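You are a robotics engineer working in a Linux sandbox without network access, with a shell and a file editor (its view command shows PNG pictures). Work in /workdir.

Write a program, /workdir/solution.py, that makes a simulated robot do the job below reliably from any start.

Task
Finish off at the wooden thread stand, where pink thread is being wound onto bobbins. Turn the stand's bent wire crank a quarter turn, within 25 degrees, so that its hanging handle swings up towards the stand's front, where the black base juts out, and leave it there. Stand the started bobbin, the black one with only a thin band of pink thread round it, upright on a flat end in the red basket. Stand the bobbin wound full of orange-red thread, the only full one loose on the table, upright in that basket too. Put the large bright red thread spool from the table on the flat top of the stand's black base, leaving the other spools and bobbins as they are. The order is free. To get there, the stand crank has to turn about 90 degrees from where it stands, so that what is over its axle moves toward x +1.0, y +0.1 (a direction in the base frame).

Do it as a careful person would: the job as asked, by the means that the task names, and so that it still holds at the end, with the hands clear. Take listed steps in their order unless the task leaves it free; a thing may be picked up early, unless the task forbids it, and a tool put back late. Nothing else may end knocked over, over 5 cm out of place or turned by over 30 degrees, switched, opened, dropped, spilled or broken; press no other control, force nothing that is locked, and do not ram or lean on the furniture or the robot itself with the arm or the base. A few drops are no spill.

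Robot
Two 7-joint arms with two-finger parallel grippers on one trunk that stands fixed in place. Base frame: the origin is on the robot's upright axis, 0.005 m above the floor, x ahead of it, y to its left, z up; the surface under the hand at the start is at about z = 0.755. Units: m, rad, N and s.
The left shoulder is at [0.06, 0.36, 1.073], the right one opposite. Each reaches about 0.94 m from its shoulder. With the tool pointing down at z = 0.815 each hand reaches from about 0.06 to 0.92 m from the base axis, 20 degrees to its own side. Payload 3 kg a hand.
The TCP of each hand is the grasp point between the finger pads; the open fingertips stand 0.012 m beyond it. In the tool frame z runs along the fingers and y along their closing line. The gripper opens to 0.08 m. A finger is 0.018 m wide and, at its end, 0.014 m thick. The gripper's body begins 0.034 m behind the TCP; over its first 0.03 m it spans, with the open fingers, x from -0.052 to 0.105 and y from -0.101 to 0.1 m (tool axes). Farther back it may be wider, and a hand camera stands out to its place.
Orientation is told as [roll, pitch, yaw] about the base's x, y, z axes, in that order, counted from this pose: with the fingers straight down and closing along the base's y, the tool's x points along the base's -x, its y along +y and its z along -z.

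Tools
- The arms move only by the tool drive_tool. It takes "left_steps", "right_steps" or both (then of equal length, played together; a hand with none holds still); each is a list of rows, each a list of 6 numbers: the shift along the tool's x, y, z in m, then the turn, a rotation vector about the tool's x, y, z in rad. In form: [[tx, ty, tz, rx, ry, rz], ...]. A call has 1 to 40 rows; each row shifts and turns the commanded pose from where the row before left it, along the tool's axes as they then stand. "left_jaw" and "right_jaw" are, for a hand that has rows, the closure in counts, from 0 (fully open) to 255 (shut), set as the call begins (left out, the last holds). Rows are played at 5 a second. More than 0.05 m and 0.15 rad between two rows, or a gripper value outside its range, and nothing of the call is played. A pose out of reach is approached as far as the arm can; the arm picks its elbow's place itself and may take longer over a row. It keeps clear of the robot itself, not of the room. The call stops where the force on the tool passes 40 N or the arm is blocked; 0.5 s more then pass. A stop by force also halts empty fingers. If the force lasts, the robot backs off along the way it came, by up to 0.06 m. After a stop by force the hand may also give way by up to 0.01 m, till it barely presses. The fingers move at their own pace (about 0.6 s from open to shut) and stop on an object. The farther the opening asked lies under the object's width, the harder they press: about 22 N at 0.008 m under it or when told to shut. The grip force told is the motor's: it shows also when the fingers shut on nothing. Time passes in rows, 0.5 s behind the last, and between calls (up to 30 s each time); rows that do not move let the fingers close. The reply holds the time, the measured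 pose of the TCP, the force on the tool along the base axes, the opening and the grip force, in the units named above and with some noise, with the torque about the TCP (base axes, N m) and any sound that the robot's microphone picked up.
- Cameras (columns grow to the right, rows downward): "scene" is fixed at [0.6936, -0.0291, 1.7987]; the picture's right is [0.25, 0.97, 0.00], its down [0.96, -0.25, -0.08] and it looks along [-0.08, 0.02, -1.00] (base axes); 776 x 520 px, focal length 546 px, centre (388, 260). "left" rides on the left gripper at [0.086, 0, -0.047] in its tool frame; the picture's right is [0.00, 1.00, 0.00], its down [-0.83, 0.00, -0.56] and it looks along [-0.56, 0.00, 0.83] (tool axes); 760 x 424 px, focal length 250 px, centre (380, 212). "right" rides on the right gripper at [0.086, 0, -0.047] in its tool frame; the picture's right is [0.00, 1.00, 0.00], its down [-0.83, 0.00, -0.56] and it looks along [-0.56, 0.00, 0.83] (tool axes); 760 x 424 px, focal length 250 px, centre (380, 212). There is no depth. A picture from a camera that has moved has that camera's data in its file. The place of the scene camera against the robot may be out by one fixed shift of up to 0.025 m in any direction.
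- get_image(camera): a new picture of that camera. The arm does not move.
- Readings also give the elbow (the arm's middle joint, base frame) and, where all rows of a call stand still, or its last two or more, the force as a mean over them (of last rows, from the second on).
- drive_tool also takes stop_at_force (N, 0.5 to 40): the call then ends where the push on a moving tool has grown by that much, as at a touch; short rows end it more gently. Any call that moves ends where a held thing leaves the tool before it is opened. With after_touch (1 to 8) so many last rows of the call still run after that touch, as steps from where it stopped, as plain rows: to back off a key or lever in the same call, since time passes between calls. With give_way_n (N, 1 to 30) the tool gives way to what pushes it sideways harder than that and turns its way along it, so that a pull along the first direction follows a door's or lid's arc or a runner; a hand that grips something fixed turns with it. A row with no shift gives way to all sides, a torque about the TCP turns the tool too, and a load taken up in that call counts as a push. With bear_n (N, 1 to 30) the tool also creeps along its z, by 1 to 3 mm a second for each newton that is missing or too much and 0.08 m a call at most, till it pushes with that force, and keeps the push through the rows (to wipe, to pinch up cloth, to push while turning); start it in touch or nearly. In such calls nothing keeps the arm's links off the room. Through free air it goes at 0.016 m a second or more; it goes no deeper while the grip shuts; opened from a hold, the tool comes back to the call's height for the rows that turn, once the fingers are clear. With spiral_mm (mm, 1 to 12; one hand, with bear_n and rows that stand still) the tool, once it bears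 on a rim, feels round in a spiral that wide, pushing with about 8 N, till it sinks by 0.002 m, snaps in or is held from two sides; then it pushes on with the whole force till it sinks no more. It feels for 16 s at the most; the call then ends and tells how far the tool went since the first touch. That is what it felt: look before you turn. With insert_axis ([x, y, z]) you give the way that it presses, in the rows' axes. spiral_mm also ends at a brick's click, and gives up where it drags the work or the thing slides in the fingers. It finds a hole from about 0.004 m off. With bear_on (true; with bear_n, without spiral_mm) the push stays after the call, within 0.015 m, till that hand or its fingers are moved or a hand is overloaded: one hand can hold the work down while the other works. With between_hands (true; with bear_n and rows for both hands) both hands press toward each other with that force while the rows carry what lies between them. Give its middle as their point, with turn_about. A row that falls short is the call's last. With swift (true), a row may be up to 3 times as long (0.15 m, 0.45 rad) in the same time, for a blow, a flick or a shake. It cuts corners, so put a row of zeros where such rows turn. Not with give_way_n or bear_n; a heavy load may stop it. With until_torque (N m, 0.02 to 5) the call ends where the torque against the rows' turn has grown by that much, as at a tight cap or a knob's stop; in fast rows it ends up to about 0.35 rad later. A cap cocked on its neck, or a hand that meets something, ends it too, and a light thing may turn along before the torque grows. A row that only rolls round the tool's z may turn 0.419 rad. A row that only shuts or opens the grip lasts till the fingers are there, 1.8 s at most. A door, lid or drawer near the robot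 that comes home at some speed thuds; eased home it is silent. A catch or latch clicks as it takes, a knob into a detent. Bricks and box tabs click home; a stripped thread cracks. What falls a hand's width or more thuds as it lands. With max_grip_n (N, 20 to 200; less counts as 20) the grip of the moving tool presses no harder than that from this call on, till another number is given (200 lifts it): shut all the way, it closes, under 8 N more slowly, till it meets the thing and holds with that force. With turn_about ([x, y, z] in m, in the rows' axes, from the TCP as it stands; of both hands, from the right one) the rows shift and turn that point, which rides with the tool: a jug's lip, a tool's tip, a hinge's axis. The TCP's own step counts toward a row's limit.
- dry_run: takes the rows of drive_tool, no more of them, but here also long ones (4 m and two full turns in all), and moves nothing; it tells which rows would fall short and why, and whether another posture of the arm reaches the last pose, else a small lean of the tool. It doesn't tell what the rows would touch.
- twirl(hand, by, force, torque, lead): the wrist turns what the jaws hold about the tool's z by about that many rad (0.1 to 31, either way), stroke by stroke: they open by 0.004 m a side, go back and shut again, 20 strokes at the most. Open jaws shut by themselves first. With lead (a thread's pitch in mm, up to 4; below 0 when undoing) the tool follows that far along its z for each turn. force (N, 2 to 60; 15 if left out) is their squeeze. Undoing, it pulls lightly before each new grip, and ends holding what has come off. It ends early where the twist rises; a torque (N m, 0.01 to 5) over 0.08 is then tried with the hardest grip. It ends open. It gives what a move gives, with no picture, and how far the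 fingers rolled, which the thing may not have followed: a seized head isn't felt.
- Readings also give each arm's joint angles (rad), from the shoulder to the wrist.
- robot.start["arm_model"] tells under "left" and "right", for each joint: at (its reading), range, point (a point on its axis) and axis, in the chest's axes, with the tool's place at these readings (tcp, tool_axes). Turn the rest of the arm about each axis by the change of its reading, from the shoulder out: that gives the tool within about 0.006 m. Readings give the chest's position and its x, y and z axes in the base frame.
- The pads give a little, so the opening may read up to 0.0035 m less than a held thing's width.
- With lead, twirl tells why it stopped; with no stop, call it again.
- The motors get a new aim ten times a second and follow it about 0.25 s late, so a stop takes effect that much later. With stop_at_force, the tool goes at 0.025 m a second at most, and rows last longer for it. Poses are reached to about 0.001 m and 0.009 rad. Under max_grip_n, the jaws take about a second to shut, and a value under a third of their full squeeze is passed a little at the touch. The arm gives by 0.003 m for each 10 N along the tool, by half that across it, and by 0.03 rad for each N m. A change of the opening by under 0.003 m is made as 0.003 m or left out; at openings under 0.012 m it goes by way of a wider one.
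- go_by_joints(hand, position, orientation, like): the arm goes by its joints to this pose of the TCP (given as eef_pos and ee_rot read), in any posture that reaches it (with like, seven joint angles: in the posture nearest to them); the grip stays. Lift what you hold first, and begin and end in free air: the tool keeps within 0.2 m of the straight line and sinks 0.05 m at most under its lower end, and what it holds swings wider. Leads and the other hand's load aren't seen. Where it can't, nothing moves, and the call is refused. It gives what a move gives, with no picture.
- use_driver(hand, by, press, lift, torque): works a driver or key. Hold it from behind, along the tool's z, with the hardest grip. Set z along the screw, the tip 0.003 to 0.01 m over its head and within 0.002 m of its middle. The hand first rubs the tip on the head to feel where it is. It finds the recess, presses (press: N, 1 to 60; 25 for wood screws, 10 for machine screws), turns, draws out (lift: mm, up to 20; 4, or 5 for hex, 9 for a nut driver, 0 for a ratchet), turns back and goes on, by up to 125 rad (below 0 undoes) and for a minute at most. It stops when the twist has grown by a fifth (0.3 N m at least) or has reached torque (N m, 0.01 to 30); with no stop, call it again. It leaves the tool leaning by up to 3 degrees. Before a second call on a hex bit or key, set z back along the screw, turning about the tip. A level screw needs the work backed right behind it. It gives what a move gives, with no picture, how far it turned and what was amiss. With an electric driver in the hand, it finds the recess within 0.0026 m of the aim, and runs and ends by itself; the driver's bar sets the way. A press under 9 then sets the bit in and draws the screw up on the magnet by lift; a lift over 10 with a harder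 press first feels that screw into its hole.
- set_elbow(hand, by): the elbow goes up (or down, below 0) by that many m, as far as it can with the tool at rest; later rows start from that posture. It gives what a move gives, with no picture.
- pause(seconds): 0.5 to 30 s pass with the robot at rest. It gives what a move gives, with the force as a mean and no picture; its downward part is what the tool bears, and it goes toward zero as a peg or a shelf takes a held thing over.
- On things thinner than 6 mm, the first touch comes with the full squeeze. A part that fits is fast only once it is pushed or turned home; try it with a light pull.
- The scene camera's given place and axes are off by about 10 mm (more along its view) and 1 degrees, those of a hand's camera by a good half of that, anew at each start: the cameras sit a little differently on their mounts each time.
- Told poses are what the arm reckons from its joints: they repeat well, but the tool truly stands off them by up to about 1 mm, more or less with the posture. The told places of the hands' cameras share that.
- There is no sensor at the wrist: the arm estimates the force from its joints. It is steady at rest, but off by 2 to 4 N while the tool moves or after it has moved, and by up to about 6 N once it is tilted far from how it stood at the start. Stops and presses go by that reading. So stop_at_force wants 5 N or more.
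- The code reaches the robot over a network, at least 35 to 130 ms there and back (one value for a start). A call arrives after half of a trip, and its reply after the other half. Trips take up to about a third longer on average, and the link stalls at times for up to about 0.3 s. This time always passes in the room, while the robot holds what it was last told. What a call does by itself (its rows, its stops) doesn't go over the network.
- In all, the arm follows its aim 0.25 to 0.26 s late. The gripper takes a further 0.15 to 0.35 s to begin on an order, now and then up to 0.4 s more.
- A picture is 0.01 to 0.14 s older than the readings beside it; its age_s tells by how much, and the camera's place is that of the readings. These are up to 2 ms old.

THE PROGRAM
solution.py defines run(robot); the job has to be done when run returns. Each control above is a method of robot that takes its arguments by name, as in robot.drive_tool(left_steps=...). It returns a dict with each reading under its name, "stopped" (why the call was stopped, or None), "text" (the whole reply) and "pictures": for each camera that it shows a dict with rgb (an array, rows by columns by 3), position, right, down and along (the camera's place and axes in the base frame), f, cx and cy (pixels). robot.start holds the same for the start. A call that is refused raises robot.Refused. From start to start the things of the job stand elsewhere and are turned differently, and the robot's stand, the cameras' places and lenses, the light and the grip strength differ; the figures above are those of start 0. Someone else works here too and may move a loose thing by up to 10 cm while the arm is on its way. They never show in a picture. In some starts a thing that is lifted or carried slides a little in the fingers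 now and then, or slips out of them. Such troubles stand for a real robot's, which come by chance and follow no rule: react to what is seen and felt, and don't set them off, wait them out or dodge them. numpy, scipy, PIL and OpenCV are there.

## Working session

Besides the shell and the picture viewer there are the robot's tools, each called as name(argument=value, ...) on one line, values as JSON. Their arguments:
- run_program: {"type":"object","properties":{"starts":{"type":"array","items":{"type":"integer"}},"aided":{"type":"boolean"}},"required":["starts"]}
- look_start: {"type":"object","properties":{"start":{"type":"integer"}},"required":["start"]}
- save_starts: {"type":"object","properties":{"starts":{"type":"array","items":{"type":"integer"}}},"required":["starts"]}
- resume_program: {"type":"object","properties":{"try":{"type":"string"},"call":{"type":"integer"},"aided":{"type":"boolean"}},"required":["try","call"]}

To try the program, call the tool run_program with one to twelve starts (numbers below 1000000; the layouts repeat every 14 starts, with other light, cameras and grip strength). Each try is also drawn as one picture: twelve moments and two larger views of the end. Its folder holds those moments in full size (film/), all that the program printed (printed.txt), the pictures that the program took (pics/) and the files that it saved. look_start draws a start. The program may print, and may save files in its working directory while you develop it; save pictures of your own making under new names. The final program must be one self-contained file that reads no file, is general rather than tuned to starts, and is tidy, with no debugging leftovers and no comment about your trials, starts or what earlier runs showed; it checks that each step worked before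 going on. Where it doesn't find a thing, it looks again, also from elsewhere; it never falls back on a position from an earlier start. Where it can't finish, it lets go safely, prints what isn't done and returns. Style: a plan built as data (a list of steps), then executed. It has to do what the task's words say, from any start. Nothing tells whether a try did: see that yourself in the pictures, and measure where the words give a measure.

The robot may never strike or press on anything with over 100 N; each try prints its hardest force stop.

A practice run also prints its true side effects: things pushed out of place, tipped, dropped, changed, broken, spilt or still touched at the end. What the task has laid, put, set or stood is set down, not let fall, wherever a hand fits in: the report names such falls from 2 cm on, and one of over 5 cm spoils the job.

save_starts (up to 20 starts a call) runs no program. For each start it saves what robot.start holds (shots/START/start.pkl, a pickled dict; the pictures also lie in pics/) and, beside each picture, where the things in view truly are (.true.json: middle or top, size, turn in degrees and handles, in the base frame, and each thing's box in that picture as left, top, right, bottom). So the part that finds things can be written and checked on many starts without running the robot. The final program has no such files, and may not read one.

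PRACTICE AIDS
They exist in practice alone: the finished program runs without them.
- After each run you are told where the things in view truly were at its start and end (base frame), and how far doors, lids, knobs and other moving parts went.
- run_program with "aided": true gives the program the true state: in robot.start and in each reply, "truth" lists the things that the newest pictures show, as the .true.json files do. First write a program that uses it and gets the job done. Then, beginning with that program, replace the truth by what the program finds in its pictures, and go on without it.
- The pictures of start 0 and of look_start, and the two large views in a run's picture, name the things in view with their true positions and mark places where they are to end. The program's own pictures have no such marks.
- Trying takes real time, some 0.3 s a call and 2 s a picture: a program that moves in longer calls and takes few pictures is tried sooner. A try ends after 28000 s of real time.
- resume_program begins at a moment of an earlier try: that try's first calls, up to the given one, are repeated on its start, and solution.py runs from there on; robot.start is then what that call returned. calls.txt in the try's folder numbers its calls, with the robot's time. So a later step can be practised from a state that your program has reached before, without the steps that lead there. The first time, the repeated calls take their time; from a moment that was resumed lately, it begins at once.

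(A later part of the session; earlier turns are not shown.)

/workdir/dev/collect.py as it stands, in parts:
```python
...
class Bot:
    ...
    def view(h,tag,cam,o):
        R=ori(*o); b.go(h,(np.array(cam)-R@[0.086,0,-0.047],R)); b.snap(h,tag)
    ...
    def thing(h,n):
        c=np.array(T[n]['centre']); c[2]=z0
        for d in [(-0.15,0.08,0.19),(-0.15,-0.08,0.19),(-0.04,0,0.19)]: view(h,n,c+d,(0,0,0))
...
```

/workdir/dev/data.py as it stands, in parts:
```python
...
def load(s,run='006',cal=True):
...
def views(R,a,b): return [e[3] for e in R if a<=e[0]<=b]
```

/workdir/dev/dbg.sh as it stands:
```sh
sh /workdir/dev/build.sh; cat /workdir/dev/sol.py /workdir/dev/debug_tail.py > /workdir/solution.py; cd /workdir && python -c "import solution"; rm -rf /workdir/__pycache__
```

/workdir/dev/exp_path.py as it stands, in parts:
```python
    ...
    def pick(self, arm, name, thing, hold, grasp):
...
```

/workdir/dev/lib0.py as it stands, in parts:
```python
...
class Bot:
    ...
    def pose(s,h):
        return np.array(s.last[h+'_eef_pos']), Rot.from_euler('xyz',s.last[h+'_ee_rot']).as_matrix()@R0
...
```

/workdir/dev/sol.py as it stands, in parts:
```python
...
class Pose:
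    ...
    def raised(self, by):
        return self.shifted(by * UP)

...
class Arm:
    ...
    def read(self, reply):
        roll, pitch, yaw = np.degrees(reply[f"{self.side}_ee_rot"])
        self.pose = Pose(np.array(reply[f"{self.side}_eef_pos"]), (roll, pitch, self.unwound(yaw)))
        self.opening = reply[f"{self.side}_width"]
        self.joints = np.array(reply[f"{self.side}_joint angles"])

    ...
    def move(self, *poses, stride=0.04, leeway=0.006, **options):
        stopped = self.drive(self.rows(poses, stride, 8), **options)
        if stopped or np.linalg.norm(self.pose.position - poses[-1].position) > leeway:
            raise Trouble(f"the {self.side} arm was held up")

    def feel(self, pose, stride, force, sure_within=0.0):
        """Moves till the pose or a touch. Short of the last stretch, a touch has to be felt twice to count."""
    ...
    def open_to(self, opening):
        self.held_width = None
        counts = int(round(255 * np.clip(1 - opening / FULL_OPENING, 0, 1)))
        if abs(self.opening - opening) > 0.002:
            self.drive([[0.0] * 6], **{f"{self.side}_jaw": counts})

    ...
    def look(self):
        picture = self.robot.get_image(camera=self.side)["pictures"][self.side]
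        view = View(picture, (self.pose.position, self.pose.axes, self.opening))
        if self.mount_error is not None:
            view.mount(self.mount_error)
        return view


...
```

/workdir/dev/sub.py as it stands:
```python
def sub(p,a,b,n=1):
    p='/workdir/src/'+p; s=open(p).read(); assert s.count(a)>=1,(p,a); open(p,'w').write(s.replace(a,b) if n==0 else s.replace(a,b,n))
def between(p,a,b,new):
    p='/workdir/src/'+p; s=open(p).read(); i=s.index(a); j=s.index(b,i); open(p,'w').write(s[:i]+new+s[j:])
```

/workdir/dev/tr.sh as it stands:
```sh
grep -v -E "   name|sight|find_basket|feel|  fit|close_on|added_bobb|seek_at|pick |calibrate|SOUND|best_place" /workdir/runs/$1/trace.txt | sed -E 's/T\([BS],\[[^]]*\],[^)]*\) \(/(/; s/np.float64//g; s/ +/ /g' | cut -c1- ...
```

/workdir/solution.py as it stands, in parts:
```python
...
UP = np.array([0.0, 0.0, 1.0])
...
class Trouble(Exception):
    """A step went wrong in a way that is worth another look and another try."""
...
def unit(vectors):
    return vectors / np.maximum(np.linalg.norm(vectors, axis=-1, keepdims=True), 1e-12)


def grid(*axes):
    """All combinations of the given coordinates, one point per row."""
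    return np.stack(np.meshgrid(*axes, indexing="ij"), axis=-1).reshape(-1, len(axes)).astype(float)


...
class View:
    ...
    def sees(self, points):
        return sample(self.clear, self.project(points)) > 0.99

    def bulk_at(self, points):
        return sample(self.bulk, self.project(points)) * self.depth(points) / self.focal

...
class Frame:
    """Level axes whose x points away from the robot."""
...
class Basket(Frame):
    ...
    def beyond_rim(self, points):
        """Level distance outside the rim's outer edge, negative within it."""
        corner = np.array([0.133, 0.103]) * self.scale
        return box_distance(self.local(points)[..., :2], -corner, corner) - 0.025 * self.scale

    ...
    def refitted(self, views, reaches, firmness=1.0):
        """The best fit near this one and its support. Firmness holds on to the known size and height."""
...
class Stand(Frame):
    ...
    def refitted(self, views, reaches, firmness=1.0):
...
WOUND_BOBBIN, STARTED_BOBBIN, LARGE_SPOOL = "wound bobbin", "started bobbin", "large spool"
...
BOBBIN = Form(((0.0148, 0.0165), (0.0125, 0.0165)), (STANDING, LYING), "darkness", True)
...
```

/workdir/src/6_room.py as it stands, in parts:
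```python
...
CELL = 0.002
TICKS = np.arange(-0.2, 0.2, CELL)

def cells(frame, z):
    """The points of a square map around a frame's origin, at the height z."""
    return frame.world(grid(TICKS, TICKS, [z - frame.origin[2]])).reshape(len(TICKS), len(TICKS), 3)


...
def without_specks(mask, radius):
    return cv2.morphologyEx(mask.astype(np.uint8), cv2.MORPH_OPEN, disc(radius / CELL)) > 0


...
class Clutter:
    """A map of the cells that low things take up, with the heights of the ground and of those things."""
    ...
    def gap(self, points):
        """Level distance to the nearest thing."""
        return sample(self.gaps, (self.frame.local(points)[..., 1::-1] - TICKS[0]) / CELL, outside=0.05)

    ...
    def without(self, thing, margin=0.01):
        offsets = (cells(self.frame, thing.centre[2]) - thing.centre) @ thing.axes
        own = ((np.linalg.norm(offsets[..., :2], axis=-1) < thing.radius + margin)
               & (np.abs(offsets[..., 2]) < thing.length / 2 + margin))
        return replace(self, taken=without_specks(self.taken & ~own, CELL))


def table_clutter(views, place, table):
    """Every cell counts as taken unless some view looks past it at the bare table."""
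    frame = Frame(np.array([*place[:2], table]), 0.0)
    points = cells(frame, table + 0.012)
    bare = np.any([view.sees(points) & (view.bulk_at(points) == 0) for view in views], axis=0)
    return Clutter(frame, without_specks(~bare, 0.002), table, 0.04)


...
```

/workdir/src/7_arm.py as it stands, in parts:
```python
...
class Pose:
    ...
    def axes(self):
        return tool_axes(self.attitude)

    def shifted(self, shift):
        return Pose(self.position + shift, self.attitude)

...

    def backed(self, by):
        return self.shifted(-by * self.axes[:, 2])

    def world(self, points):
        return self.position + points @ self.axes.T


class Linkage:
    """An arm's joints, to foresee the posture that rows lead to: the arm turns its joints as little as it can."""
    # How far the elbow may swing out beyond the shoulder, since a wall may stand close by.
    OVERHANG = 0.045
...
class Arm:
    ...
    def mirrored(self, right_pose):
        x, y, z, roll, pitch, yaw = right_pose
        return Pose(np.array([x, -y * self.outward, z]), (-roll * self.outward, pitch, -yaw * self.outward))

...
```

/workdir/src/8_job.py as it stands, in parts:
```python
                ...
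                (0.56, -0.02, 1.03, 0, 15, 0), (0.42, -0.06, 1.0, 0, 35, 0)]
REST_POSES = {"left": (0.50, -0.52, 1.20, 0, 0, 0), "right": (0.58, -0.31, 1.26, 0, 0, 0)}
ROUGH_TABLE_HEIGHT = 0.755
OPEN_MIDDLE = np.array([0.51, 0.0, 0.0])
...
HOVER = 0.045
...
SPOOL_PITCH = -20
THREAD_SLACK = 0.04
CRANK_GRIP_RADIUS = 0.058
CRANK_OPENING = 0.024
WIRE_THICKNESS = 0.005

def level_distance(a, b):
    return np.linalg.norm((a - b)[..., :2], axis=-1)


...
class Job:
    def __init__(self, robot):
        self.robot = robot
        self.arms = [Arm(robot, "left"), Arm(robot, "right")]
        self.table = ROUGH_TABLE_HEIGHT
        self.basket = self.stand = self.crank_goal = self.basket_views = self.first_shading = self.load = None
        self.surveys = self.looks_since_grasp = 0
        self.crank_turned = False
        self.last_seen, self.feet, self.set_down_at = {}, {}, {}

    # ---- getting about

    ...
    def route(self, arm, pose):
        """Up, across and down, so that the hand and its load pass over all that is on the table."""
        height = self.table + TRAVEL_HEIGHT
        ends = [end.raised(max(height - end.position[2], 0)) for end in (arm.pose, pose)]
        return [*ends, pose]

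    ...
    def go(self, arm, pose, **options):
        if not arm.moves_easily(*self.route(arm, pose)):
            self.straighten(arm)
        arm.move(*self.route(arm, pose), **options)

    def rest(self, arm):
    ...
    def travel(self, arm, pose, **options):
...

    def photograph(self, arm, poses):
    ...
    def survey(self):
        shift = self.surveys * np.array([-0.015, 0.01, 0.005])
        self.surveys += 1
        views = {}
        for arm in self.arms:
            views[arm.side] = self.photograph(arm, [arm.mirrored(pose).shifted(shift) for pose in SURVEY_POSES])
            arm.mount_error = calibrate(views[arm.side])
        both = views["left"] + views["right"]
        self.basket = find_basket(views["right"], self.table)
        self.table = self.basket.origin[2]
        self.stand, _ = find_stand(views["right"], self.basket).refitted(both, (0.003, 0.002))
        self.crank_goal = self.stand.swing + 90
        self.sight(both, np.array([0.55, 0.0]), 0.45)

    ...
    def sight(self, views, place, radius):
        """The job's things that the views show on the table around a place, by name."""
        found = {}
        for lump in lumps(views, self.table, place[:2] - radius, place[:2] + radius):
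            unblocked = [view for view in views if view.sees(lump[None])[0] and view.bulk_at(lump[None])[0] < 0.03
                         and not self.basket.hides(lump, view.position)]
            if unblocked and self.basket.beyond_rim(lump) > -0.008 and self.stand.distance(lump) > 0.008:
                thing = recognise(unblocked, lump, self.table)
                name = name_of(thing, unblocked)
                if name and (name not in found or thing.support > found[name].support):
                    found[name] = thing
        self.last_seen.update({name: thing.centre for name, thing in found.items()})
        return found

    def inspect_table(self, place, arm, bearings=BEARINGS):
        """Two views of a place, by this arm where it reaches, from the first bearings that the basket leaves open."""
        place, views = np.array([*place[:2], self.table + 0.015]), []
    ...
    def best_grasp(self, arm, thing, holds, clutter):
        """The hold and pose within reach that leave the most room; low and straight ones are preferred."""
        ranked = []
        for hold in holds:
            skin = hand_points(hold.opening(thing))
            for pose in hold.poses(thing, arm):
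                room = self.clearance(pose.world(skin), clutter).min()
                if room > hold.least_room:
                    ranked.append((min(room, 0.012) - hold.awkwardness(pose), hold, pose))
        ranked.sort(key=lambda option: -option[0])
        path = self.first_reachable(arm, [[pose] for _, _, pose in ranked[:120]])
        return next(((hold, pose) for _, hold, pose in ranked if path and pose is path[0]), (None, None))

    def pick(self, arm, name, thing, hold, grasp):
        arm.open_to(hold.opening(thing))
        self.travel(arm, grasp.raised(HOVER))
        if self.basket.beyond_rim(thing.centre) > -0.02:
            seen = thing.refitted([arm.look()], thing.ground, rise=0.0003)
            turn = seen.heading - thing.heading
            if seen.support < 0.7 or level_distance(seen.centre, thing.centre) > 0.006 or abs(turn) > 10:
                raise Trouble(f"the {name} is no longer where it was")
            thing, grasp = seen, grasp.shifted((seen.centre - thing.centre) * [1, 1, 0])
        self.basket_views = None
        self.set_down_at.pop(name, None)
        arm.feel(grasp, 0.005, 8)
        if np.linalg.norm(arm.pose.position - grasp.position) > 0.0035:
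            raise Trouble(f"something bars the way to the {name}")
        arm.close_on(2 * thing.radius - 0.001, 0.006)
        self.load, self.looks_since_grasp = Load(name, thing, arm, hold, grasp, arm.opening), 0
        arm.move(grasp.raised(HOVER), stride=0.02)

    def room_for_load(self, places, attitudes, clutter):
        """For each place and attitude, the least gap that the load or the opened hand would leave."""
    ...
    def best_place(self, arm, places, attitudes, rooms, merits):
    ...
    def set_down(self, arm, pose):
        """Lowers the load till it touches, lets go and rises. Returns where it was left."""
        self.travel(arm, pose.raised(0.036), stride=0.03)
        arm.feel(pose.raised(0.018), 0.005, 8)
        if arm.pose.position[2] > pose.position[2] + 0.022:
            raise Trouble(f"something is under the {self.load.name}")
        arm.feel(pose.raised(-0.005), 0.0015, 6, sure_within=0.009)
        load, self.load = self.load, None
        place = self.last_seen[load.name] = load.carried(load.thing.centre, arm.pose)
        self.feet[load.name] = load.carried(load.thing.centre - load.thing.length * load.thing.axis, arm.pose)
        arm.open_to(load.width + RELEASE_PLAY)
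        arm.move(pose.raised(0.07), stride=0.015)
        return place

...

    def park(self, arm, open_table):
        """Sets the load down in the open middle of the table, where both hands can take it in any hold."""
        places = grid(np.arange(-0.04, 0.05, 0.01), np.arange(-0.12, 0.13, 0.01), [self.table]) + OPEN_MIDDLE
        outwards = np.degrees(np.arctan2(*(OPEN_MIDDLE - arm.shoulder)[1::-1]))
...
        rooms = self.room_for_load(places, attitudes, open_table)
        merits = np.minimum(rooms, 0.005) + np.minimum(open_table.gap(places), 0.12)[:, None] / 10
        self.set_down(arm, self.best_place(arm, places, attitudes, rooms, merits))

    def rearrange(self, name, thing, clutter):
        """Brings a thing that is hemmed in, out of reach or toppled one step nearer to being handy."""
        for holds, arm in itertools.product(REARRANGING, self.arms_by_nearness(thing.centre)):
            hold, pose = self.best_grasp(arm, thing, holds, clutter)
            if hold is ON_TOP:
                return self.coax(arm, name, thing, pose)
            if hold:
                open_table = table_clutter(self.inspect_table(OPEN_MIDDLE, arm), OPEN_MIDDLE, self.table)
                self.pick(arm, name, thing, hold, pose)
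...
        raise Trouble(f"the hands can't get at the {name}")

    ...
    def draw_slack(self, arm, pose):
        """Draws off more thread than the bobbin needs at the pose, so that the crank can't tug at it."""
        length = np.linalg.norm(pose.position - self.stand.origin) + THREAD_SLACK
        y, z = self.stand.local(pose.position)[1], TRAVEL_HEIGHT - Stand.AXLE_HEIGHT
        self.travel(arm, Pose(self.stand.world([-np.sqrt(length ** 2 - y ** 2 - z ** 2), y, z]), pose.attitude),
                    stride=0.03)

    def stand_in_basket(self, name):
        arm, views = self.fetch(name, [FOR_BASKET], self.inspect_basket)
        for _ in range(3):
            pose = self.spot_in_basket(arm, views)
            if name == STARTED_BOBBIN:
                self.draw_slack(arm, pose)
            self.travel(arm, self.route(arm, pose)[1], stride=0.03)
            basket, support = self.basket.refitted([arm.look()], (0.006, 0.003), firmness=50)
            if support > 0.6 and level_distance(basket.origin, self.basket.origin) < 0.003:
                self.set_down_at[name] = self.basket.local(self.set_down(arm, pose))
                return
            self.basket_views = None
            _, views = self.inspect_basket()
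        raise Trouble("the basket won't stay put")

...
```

View /workdir/dev/o.png

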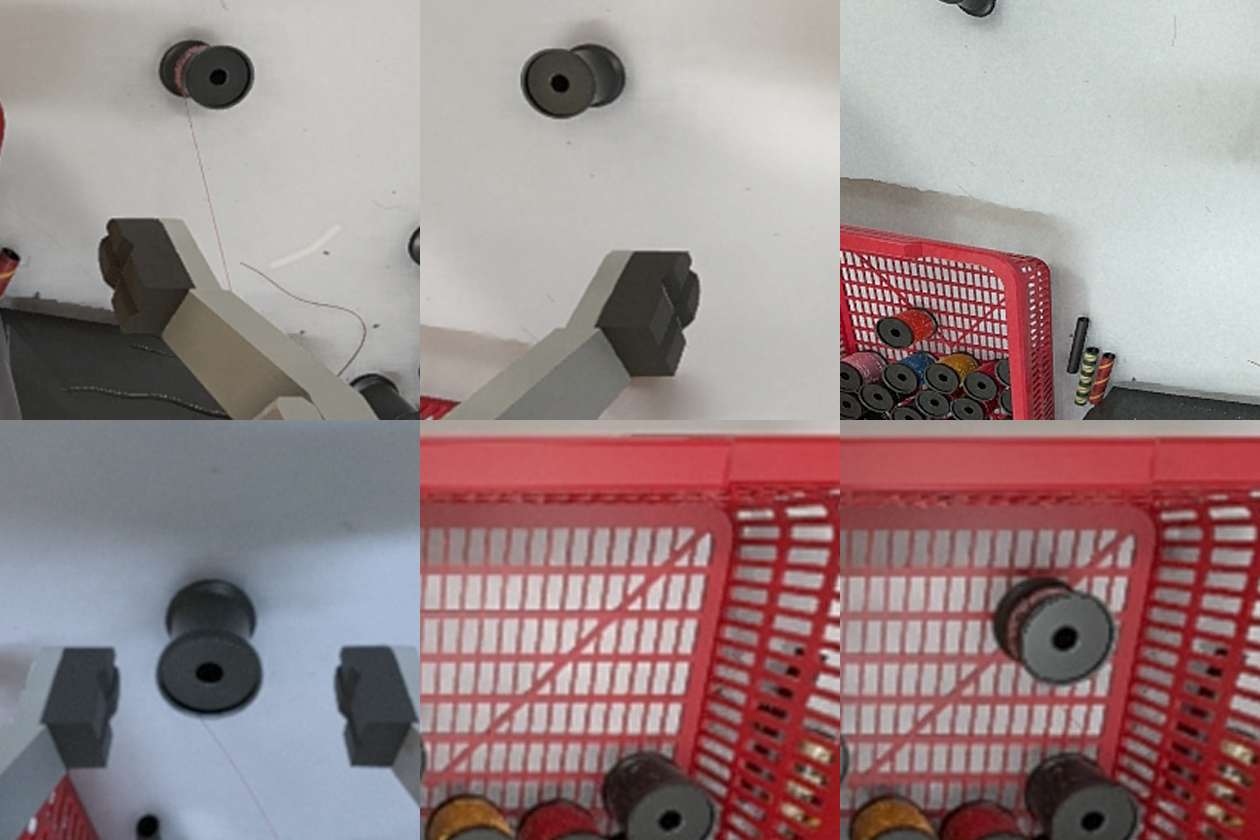

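```bash
cd /workdir; sed -n 185,193p runs/019_start22/calls.txt | cut -c1-150; cat dev/sol.py > solution.py; cat > dev/exp_thread.py <<'E'

def run(robot):
    import pickle
    start = dict(robot.start); start.setdefault('arm_model', {'right': {}})
    class R:
        def __getattr__(s, n): return start if n == 'start' else getattr(robot, n)
    arm = Arm(R(), 'right'); ims = []
    def snap(tag):
        v = arm.look(); im = v.rgb[120:424, 230:530, ::-1].copy(); cv2.putText(im, tag, (2, 14), 0, 0.5, (0, 255, 0)); ims.append(im)
    snap('0'); a = arm.pose.raised(0.8894 - arm.pose.position[2]); arm.move(a, stride=STRIDE); snap('up')
    b = Pose(np.array([0.47, -0.12, 0.8894]), (24, 14, 38.7))
    for s in SHARES:
        arm.move(Pose(a.position + s * (b.position - a.position), tuple(np.add(a.attitude, s * np.subtract(b.attitude, a.attitude)))), stride=STRIDE); snap(str(s))
    arm.move(b.raised(-0.07), stride=STRIDE); snap('down')
    cv2.imwrite('seq.png', np.hstack(ims))
E
cat dev/exp_thread.py >> solution.py; echo "STRIDE=0.03; SHARES=[1.0]" >> solution.py
```

```text
185 289.5 s drive_tool
186 291.1 s drive_tool
187 292.4 s drive_tool
188 293.5 s drive_tool
189 293.6 s dry_run
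190 297.0 s drive_tool
191 298.3 s drive_tool
192 301.6 s drive_tool
193 303.3 s drive_tool
```

resume_program(try="019_start22", call=188)

```text
start 22: the program ran to its end; ended at 298 s after 7 calls; force stops 0; side effects: wound bobbin tipped; started bobbin is still touched; picture: runs/020_start22/film.png
truly, at the start (base frame, m): stand crank middle [0.93, -0.073, 0.953], turned to 0.0 degrees (shut 0.0, open 360.0); started bobbin middle [0.657, 0.024, 0.767], turned -50.0 degrees; red basket top [0.773, -0.227, 0.756], turned -101.0 degrees; wound bobbin middle [0.516, -0.012, 0.767], turned 112.0 degrees; large thread spool middle [0.541, 0.142, 0.772], turned -96.0 degrees; thread stand base top [0.863, 0.008, 0.831], turned -96.0 degrees; filament tape roll middle [0.576, -0.488, 0.811], turned 112.0 degrees; right lid clip middle [0.718, 0.366, 0.847], turned to 0.0 degrees (shut 0.0, open 95.0); empty bobbin middle [0.722, 0.223, 0.767], turned -58.0 degrees; empty bobbin middle [0.758, 0.176, 0.767], turned -36.0 degrees; empty bobbin middle [0.755, 0.211, 0.767], turned -57.0 degrees; empty bobbin middle [0.748, 0.247, 0.767], turned -83.0 degrees; empty bobbin middle [0.796, 0.198, 0.767], turned -91.0 degrees; empty bobbin middle [0.743, 0.282, 0.767], turned -46.0 degrees; empty bobbin middle [0.783, 0.237, 0.767], turned -37.0 degrees; empty bobbin middle [0.777, 0.271, 0.767], turned -72.0 degrees
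truly, at the end (base frame, m): stand crank middle [0.93, -0.073, 0.953], turned to 0.1 degrees (shut 0.0, open 360.0); started bobbin middle [0.466, -0.12, 0.804], turned -128.0 degrees; red basket top [0.772, -0.228, 0.756], turned -101.0 degrees; wound bobbin middle [0.727, -0.242, 0.771], turned -99.0 degrees; large thread spool middle [0.541, 0.142, 0.772], turned -96.0 degrees; thread stand base top [0.863, 0.008, 0.831], turned -96.0 degrees; rod offcut middle [0.752, -0.097, 0.758], turned -111.0 degrees; wound bobbin middle [0.768, -0.147, 0.771], turned -57.0 degrees; wound bobbin middle [0.773, -0.214, 0.771], turned -48.0 degrees; wound bobbin middle [0.781, -0.18, 0.771], turned -60.0 degrees; rod offcut middle [0.786, -0.094, 0.759], turned -111.0 degrees; red basket middle [0.772, -0.228, 0.794], turned -101.0 degrees; rod offcut middle [0.788, -0.079, 0.759], turned -114.0 degrees; wound bobbin middle [0.772, -0.252, 0.771], turned -43.0 degrees; wound bobbin middle [0.8, -0.152, 0.771], turned -16.0 degrees; wound bobbin middle [0.8, -0.23, 0.771], turned -22.0 degrees
truly, parts that move: stand crank turns from 0 (shut) to 360 (open) degrees: 0 at the start, 0 to 0.1 on the way, 0.1 at the end; right lid clip turns from 0 (shut) to 95 (open) degrees: 0 at the start, 0 to 0 on the way, 0 at the end; supply spool turns from 0 (shut) to 360 (open) degrees: 0 at the start, 0 to 0 on the way, 0 at the end; front lid clip turns from 0 (shut) to 95 (open) degrees: 0 at the start, 0 to 0 on the way, 0 at the end; back lid clip turns from 0 (shut) to 95 (open) degrees: 0 at the start, 0 to 0 on the way, 0 at the end; left lid clip turns from 0 (shut) to 95 (open) degrees: 0 at the start, 0 to 0 on the way, 0 at the end
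```

View /workdir/runs/020_start22/seq.png

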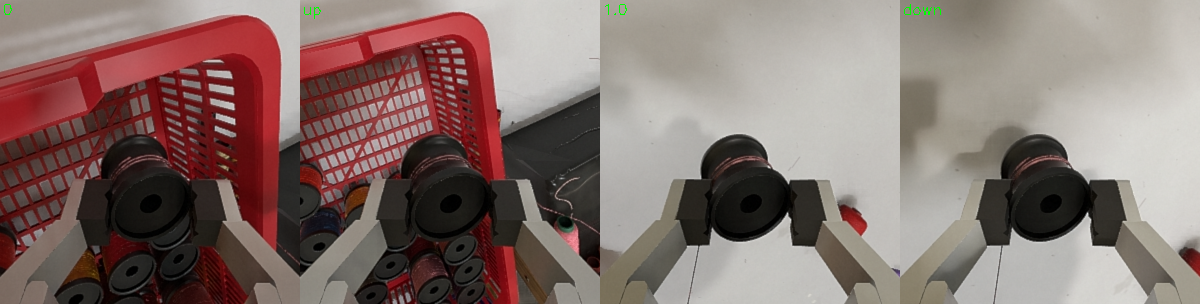

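```bash
cd /workdir; python - <<'E'
s=open('dev/exp_thread.py').read()
s=s.replace("snap('0'); ","").replace("; snap('up')","").replace("    cv2.imwrite","""    arm.move(b.raised(-0.09), stride=0.005); snap('d2')
    arm.feel(b.raised(-0.113), 0.0015, 6, sure_within=0.009); snap('touch')
    arm.open_to(0.039); snap('open'); robot.pause(seconds=3); snap('wait'); arm.move(b.raised(-0.07), stride=0.015); snap('rise'); robot.pause(seconds=10); snap('wait')
    ims = [np.vstack(p) for p in zip(ims[:4], ims[4:])]
    cv2.imwrite""")
open('solution.py','w').write(open('dev/sol.py').read()+s+"STRIDE=0.03; SHARES=[1.0]\n")
E
```

```text
(no output)
```

resume_program(try="019_start22", call=188)

```text
start 22: the program ran to its end; ended at 320 s after 17 calls; force stops 0; side effects: wound bobbin tipped; picture: runs/021_start22/film.png
truly, at the start (base frame, m): stand crank middle [0.93, -0.073, 0.953], turned to 0.0 degrees (shut 0.0, open 360.0); started bobbin middle [0.657, 0.024, 0.767], turned -50.0 degrees; red basket top [0.773, -0.227, 0.756], turned -101.0 degrees; wound bobbin middle [0.516, -0.012, 0.767], turned 112.0 degrees; large thread spool middle [0.541, 0.142, 0.772], turned -96.0 degrees; thread stand base top [0.863, 0.008, 0.831], turned -96.0 degrees; filament tape roll middle [0.576, -0.488, 0.811], turned 112.0 degrees; right lid clip middle [0.718, 0.366, 0.847], turned to 0.0 degrees (shut 0.0, open 95.0); empty bobbin middle [0.722, 0.223, 0.767], turned -58.0 degrees; empty bobbin middle [0.758, 0.176, 0.767], turned -36.0 degrees; empty bobbin middle [0.755, 0.211, 0.767], turned -57.0 degrees; empty bobbin middle [0.748, 0.247, 0.767], turned -83.0 degrees; empty bobbin middle [0.796, 0.198, 0.767], turned -91.0 degrees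; empty bobbin middle [0.743, 0.282, 0.767], turned -46.0 degrees; empty bobbin middle [0.783, 0.237, 0.767], turned -37.0 degrees; empty bobbin middle [0.777, 0.271, 0.767], turned -72.0 degrees
truly, at the end (base frame, m): stand crank middle [0.93, -0.073, 0.953], turned to 0.1 degrees (shut 0.0, open 360.0); started bobbin middle [0.466, -0.117, 0.767], turned -100.0 degrees; red basket top [0.772, -0.228, 0.756], turned -101.0 degrees; wound bobbin middle [0.727, -0.242, 0.771], turned -99.0 degrees; large thread spool middle [0.541, 0.142, 0.772], turned -96.0 degrees; thread stand base top [0.863, 0.008, 0.831], turned -96.0 degrees; rod offcut middle [0.752, -0.097, 0.758], turned -111.0 degrees; wound bobbin middle [0.768, -0.147, 0.771], turned -57.0 degrees; wound bobbin middle [0.773, -0.214, 0.771], turned -48.0 degrees; wound bobbin middle [0.781, -0.18, 0.771], turned -60.0 degrees; rod offcut middle [0.786, -0.094, 0.759], turned -111.0 degrees; red basket middle [0.772, -0.228, 0.794], turned -101.0 degrees; rod offcut middle [0.788, -0.079, 0.759], turned -114.0 degrees; wound bobbin middle [0.772, -0.252, 0.771], turned -43.0 degrees; wound bobbin middle [0.8, -0.152, 0.771], turned -16.0 degrees; wound bobbin middle [0.8, -0.23, 0.771], turned -22.0 degrees
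truly, parts that move: stand crank turns from 0 (shut) to 360 (open) degrees: 0 at the start, 0 to 0.1 on the way, 0.1 at the end; right lid clip turns from 0 (shut) to 95 (open) degrees: 0 at the start, 0 to 0 on the way, 0 at the end
```

View /workdir/runs/021_start22/seq.png

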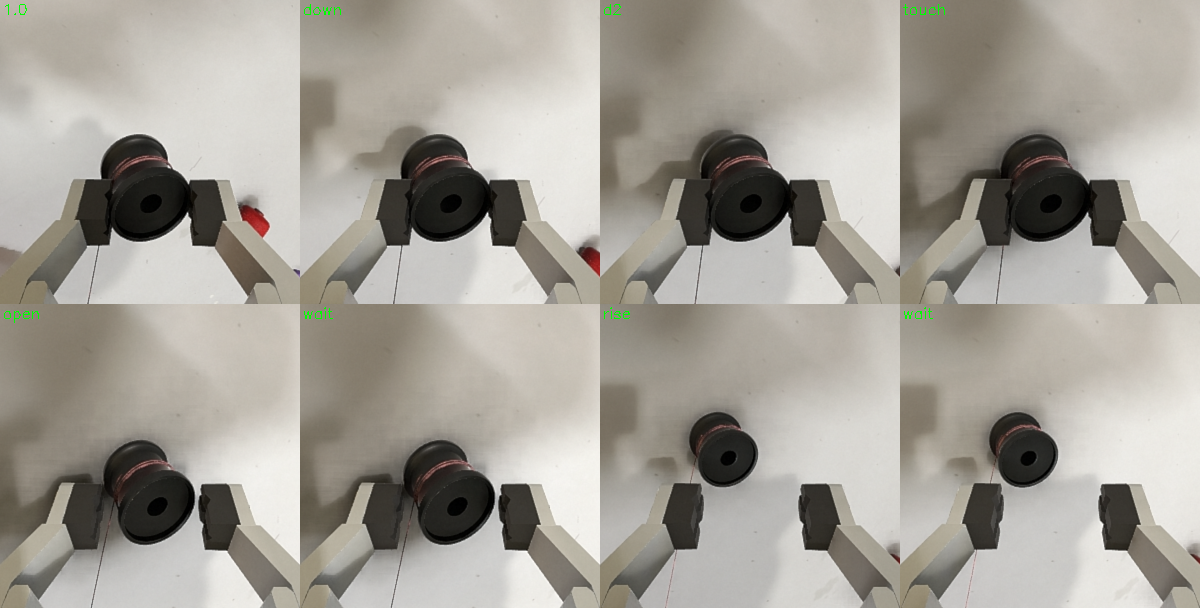

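```bash
cd /workdir; python - <<'E'
import pickle,numpy as np
J=pickle.load(open('runs/019_start22/joints.pkl','rb'))
print([np.linalg.norm(np.array(j[9])[:,:3],axis=1).round(3) for j in J if j[0]==190])
s=open('dev/exp_thread.py').read()
s=s.replace("snap('0'); ","").replace("; snap('up')","").replace("    cv2.imwrite","""    robot.get_image(camera='scene'); print([float((np.int32(i[150:175,100:180,2])-i[150:175,100:180,1]).max()) for i in ims])
    cv2.imwrite""").replace("b = Pose(np.array([0.47, -0.12, 0.8894]), (24, 14, 38.7))","b = Pose(np.array([0.47, -0.12, 0.8894]), (24, 14, 10))")
open('solution.py','w').write(open('dev/sol.py').read()+s+"STRIDE=0.049; SHARES=[1.0]\n")
E
```

```text
[array([0.021, 0.021, 0.021, 0.029, 0.029, 0.029, 0.029, 0.029, 0.029,
       0.029, 0.029, 0.024, 0.024, 0.024])]
```

resume_program(try="019_start22", call=188)

```text
start 22: the program ran to its end; ended at 297 s after 6 calls; force stops 0; side effects: wound bobbin tipped; started bobbin is still touched; picture: runs/022_start22/film.png
truly, at the start (base frame, m): stand crank middle [0.93, -0.073, 0.953], turned to 0.0 degrees (shut 0.0, open 360.0); started bobbin middle [0.657, 0.024, 0.767], turned -50.0 degrees; red basket top [0.773, -0.227, 0.756], turned -101.0 degrees; wound bobbin middle [0.516, -0.012, 0.767], turned 112.0 degrees; large thread spool middle [0.541, 0.142, 0.772], turned -96.0 degrees; thread stand base top [0.863, 0.008, 0.831], turned -96.0 degrees; filament tape roll middle [0.576, -0.488, 0.811], turned 112.0 degrees; right lid clip middle [0.718, 0.366, 0.847], turned to 0.0 degrees (shut 0.0, open 95.0); empty bobbin middle [0.722, 0.223, 0.767], turned -58.0 degrees; empty bobbin middle [0.758, 0.176, 0.767], turned -36.0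 degrees; empty bobbin middle [0.755, 0.211, 0.767], turned -57.0 degrees; empty bobbin middle [0.748, 0.247, 0.767], turned -83.0 degrees; empty bobbin middle [0.796, 0.198, 0.767], turned -91.0 degrees; empty bobbin middle [0.743, 0.282, 0.767], turned -46.0 degrees; empty bobbin middle [0.783, 0.237, 0.767], turned -37.0 degrees; empty bobbin middle [0.777, 0.271, 0.767], turned -72.0 degrees
truly, at the end (base frame, m): stand crank middle [0.93, -0.073, 0.953], turned to 0.0 degrees (shut 0.0, open 360.0); started bobbin middle [0.467, -0.117, 0.805], turned -156.0 degrees; red basket top [0.772, -0.228, 0.756], turned -101.0 degrees; wound bobbin middle [0.727, -0.242, 0.771], turned -99.0 degrees; large thread spool middle [0.541, 0.142, 0.772], turned -96.0 degrees; thread stand base top [0.863, 0.008, 0.831], turned -96.0 degrees; rod offcut middle [0.752, -0.097, 0.758], turned -111.0 degrees; wound bobbin middle [0.768, -0.147, 0.771], turned -57.0 degrees; wound bobbin middle [0.781, -0.18, 0.771], turned -60.0 degrees; wound bobbin middle [0.773, -0.214, 0.771], turned -48.0 degrees; rod offcut middle [0.786, -0.094, 0.759], turned -111.0 degrees; red basket middle [0.772, -0.228, 0.794], turned -101.0 degrees; rod offcut middle [0.788, -0.079, 0.759], turned -114.0 degrees; wound bobbin middle [0.772, -0.252, 0.771], turned -43.0 degrees; wound bobbin middle [0.8, -0.152, 0.771], turned -16.0 degrees; wound bobbin middle [0.808, -0.2, 0.771], turned -35.0 degrees
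truly, parts that move: stand crank turns from 0 (shut) to 360 (open) degrees: 0 at the start, 0 to 0 on the way, 0 at the end; right lid clip turns from 0 (shut) to 95 (open) degrees: 0 at the start, 0 to 0 on the way, 0 at the end
[4.0, 5.0]
```

View /workdir/runs/022_start22/seq.png

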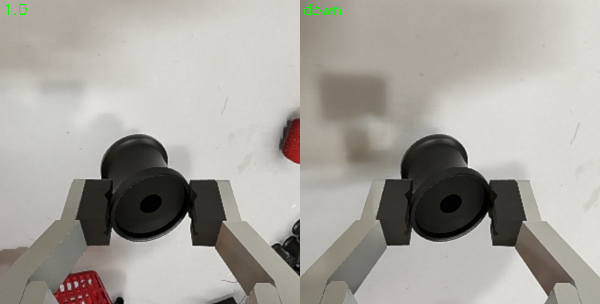

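```bash
cd /workdir; python - <<'E'
import pickle,glob,numpy as np
for d in sorted(glob.glob('runs/01[789]_*')):
    J=pickle.load(open(d+'/joints.pkl','rb'))
    print(d[-11:],[(j[0],j[1][-22:],round(j[7],3)) for j in J if j[9] is None and j[7]<0.042])
E
```

```text
017_start14 []
017_start15 []
017_start18 []
017_start19 []
017_start20 []
017_start21 []
017_start22 []
018_start16 []
018_start17 []
018_start23 []
018_start24 []
018_start25 []
018_start26 []
018_start27 []
019_start17 []
019_start22 [(92, '', 0.04)]
019_start25 [(85, '', 0.039)]
019_start26 []
```

```bash
cd /workdir/dev; python - <<'E'
from sub import *
sub('7_arm.py','''    def backed(self, by):''','''    def withdrawn(self, by):
        """Moved upwards, but square to the fingers' closing line, so that they pass what is between them."""
        return self.shifted(by * unit(UP - self.axes[2, 1] * self.axes[:, 1]))

    def backed(self, by):''')
f='8_job.py'
sub(f,'''THREAD_SLACK = 0.04
''','''THREAD_SLACK = 0.04
# How far the hand moves in a row. The started bobbin trails its thread, which a jerk would tear off.
STRIDES = {None: 0.04, WOUND_BOBBIN: 0.03, LARGE_SPOOL: 0.03, STARTED_BOBBIN: 0.01}
''')
sub(f,'''        arm.move(*self.route(arm, pose), **options)
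''','''        arm.move(*self.route(arm, pose), stride=STRIDES[self.load and self.load.name], **options)
''')
sub(f,'''pose.raised(0.036), stride=0.03)''','''pose.raised(0.036))''')
sub(f,'''y, z]), pose.attitude),
                    stride=0.03)''','''y, z]), pose.attitude))''')
sub(f,'''self.route(arm, pose)[1], stride=0.03)''','''self.route(arm, pose)[1])''')
sub(f,'''        self.travel(arm, grasp.raised(HOVER))
''','''        self.travel(arm, grasp.withdrawn(HOVER))
''')
sub(f,'''        arm.move(pose.raised(0.07), stride=0.015)
''','''        arm.move(pose.withdrawn(0.03), pose.withdrawn(0.03).raised(0.04), stride=0.015)
''')
sub(f,'''            raise Trouble(f"something bars the way to the {name}")
''','''            self.barred.append(grasp)
            arm.move(grasp.withdrawn(HOVER), stride=0.015)
            raise Trouble(f"something bars the way to the {name}")
''')
sub(f,'''                if room > hold.least_room:
''','''                if room > hold.least_room and not any(map(pose.resembles, self.barred)):
''')
sub('7_arm.py','''    def world(self, points):
        return self.position + points @ self.axes.T
''','''    def world(self, points):
        return self.position + points @ self.axes.T

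    def resembles(self, other):
        return (np.linalg.norm(self.position - other.position) < 0.01
                and np.abs(np.subtract(self.attitude, other.attitude)).max() < 5)
''')
sub(f,'''        self.last_seen, self.feet, self.set_down_at = {}, {}, {}
''','''        self.last_seen, self.feet, self.set_down_at = {}, {}, {}
        self.first_views, self.barred = [], []
''')
sub(f,'''        both = views["left"] + views["right"]
''','''        self.first_views = views["left"] + views["right"]
''')
sub(f,'.refitted(both, ','.refitted(self.first_views, ')
sub(f,'self.sight(both, ','self.sight(self.first_views, ')
sub(f,'''        found = {}
        for lump''','''        found, stray = {}, None
        for lump''')
sub(f,'''                    found[name] = thing
''','''                    found[name] = thing
                elif not name and thing.agreement > 0.85 and was_bare(self.first_views, thing.centre):
                    stray = thing
        if stray and STARTED_BOBBIN in self.feet:
            found.setdefault(STARTED_BOBBIN, stray)
''')
sub(f,'''        """The job's things that the views show on the table around a place, by name."""
''','''        """The job's things that the views show on the table around a place, by name.

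        A fall can strip the started bobbin; it is then known by being where the table was bare at first.
        """
''')
sub(f,'was_bare(self.first_views, thing.centre)','seen_bare(self.first_views, thing.centre[None])[0]')
sub('6_room.py','''def table_clutter(views, place, table):
    """Every cell counts as taken unless some view looks past it at the bare table."""
    frame = Frame(np.array([*place[:2], table]), 0.0)
    points = cells(frame, table + 0.012)
    bare = np.any([view.sees(points) & (view.bulk_at(points) == 0) for view in views], axis=0)
    return Clutter(frame, without_specks(~bare, 0.002), table, 0.04)
''','''def seen_bare(views, points):
    """Whether some view looks past each point at the bare table."""
    return np.any([view.sees(points) & (view.bulk_at(points) == 0) for view in views], axis=0)


def table_clutter(views, place, table):
    frame = Frame(np.array([*place[:2], table]), 0.0)
    return Clutter(frame, without_specks(~seen_bare(views, cells(frame, table + 0.012)), CELL), table, 0.04)
''')
between(f,'''    def park(self''','''    def rearrange''','''    def park(self, arm, open_table):
        """Sets the load down at a fresh place in the open middle of the table, with room for a hand all round."""
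        places = grid(np.arange(-0.08, 0.05, 0.01), np.arange(-0.15, 0.16, 0.01), [self.table]) + OPEN_MIDDLE
        places = places[level_distance(places, self.load.thing.centre) > 0.05]
        outwards = np.degrees(np.arctan2(*(OPEN_MIDDLE - arm.shoulder)[1::-1]))
        attitudes = [(*self.load.tilt, outwards if self.load.thing.form is BOBBIN else 0)]
        rooms = self.room_for_load(places, attitudes, open_table)
        all_round = np.minimum(open_table.gap(places), self.basket.beyond_rim(places) - 0.04)
        merits = np.minimum(all_round, 0.125) - level_distance(places, OPEN_MIDDLE) / 10
        self.set_down(arm, self.best_place(arm, places, attitudes, rooms, merits[:, None]))

''')
sub(f,'''                open_table = table_clutter(self.inspect_table(OPEN_MIDDLE, arm), OPEN_MIDDLE, self.table)
                self.pick(arm, name, thing, hold, pose)
                return self.park(arm, open_table.without(thing))
''','''                views = self.photograph(arm, [arm.mirrored(viewpoint) for viewpoint in MIDDLE_POSES])
                self.pick(arm, name, thing, hold, pose)
                return self.park(arm, table_clutter(views, OPEN_MIDDLE, self.table).without(thing))
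''')
sub(f,'''REST_POSES = ''','''MIDDLE_POSES = [(0.50, -0.16, 1.0, 0, 25, 0), (0.60, -0.04, 1.0, 0, 10, 0), (0.46, 0.08, 1.0, 0, 25, 0)]
REST_POSES = ''')
sub('6_room.py','TICKS = np.arange(-0.2, 0.2, CELL)','TICKS = np.arange(-0.24, 0.24, CELL)')
E
sh dbg.sh; sed -i "s/^_make_drop(int.*/_make_drop(int(_time.time()), {WOUND_BOBBIN: [(0.1, 0.8)], STARTED_BOBBIN: [(0.0, 0.7)], LARGE_SPOOL: [(0.4, 0.95)]})/" exp_path.py; cat exp_path.py >> ../solution.py; for r in 17 22 26; do sh tr.sh 019_start$r | grep -A7 "INJECT large" | grep -v None,None; done
```

```text
#228 t352 INJECT large spool [ 0.7281 -0.0032 0.8845] [ 7. -3. 80.]
While trying to put the large spool on the stand's base: injected.
#242 t376 locate large spool right -> (T(S,[ 0.7247 -0.0265 0.7715],0/264,s0.983,sup0.99/0.87),.) 
#244 t380 best_grasp right (TILTED,BY_FINGERTIPS,BY_THE_ENDS) -> (BY_FINGERTIPS,P([ 0.7247 -0.0265 0.7808],[-24. 30. 83.9])) 
#260 t410 set_down right P([ 0.48 -0.07 0.7781],[-24. 30. 0.]) -> [ 0.48 -0.0697 0.7724] 
```

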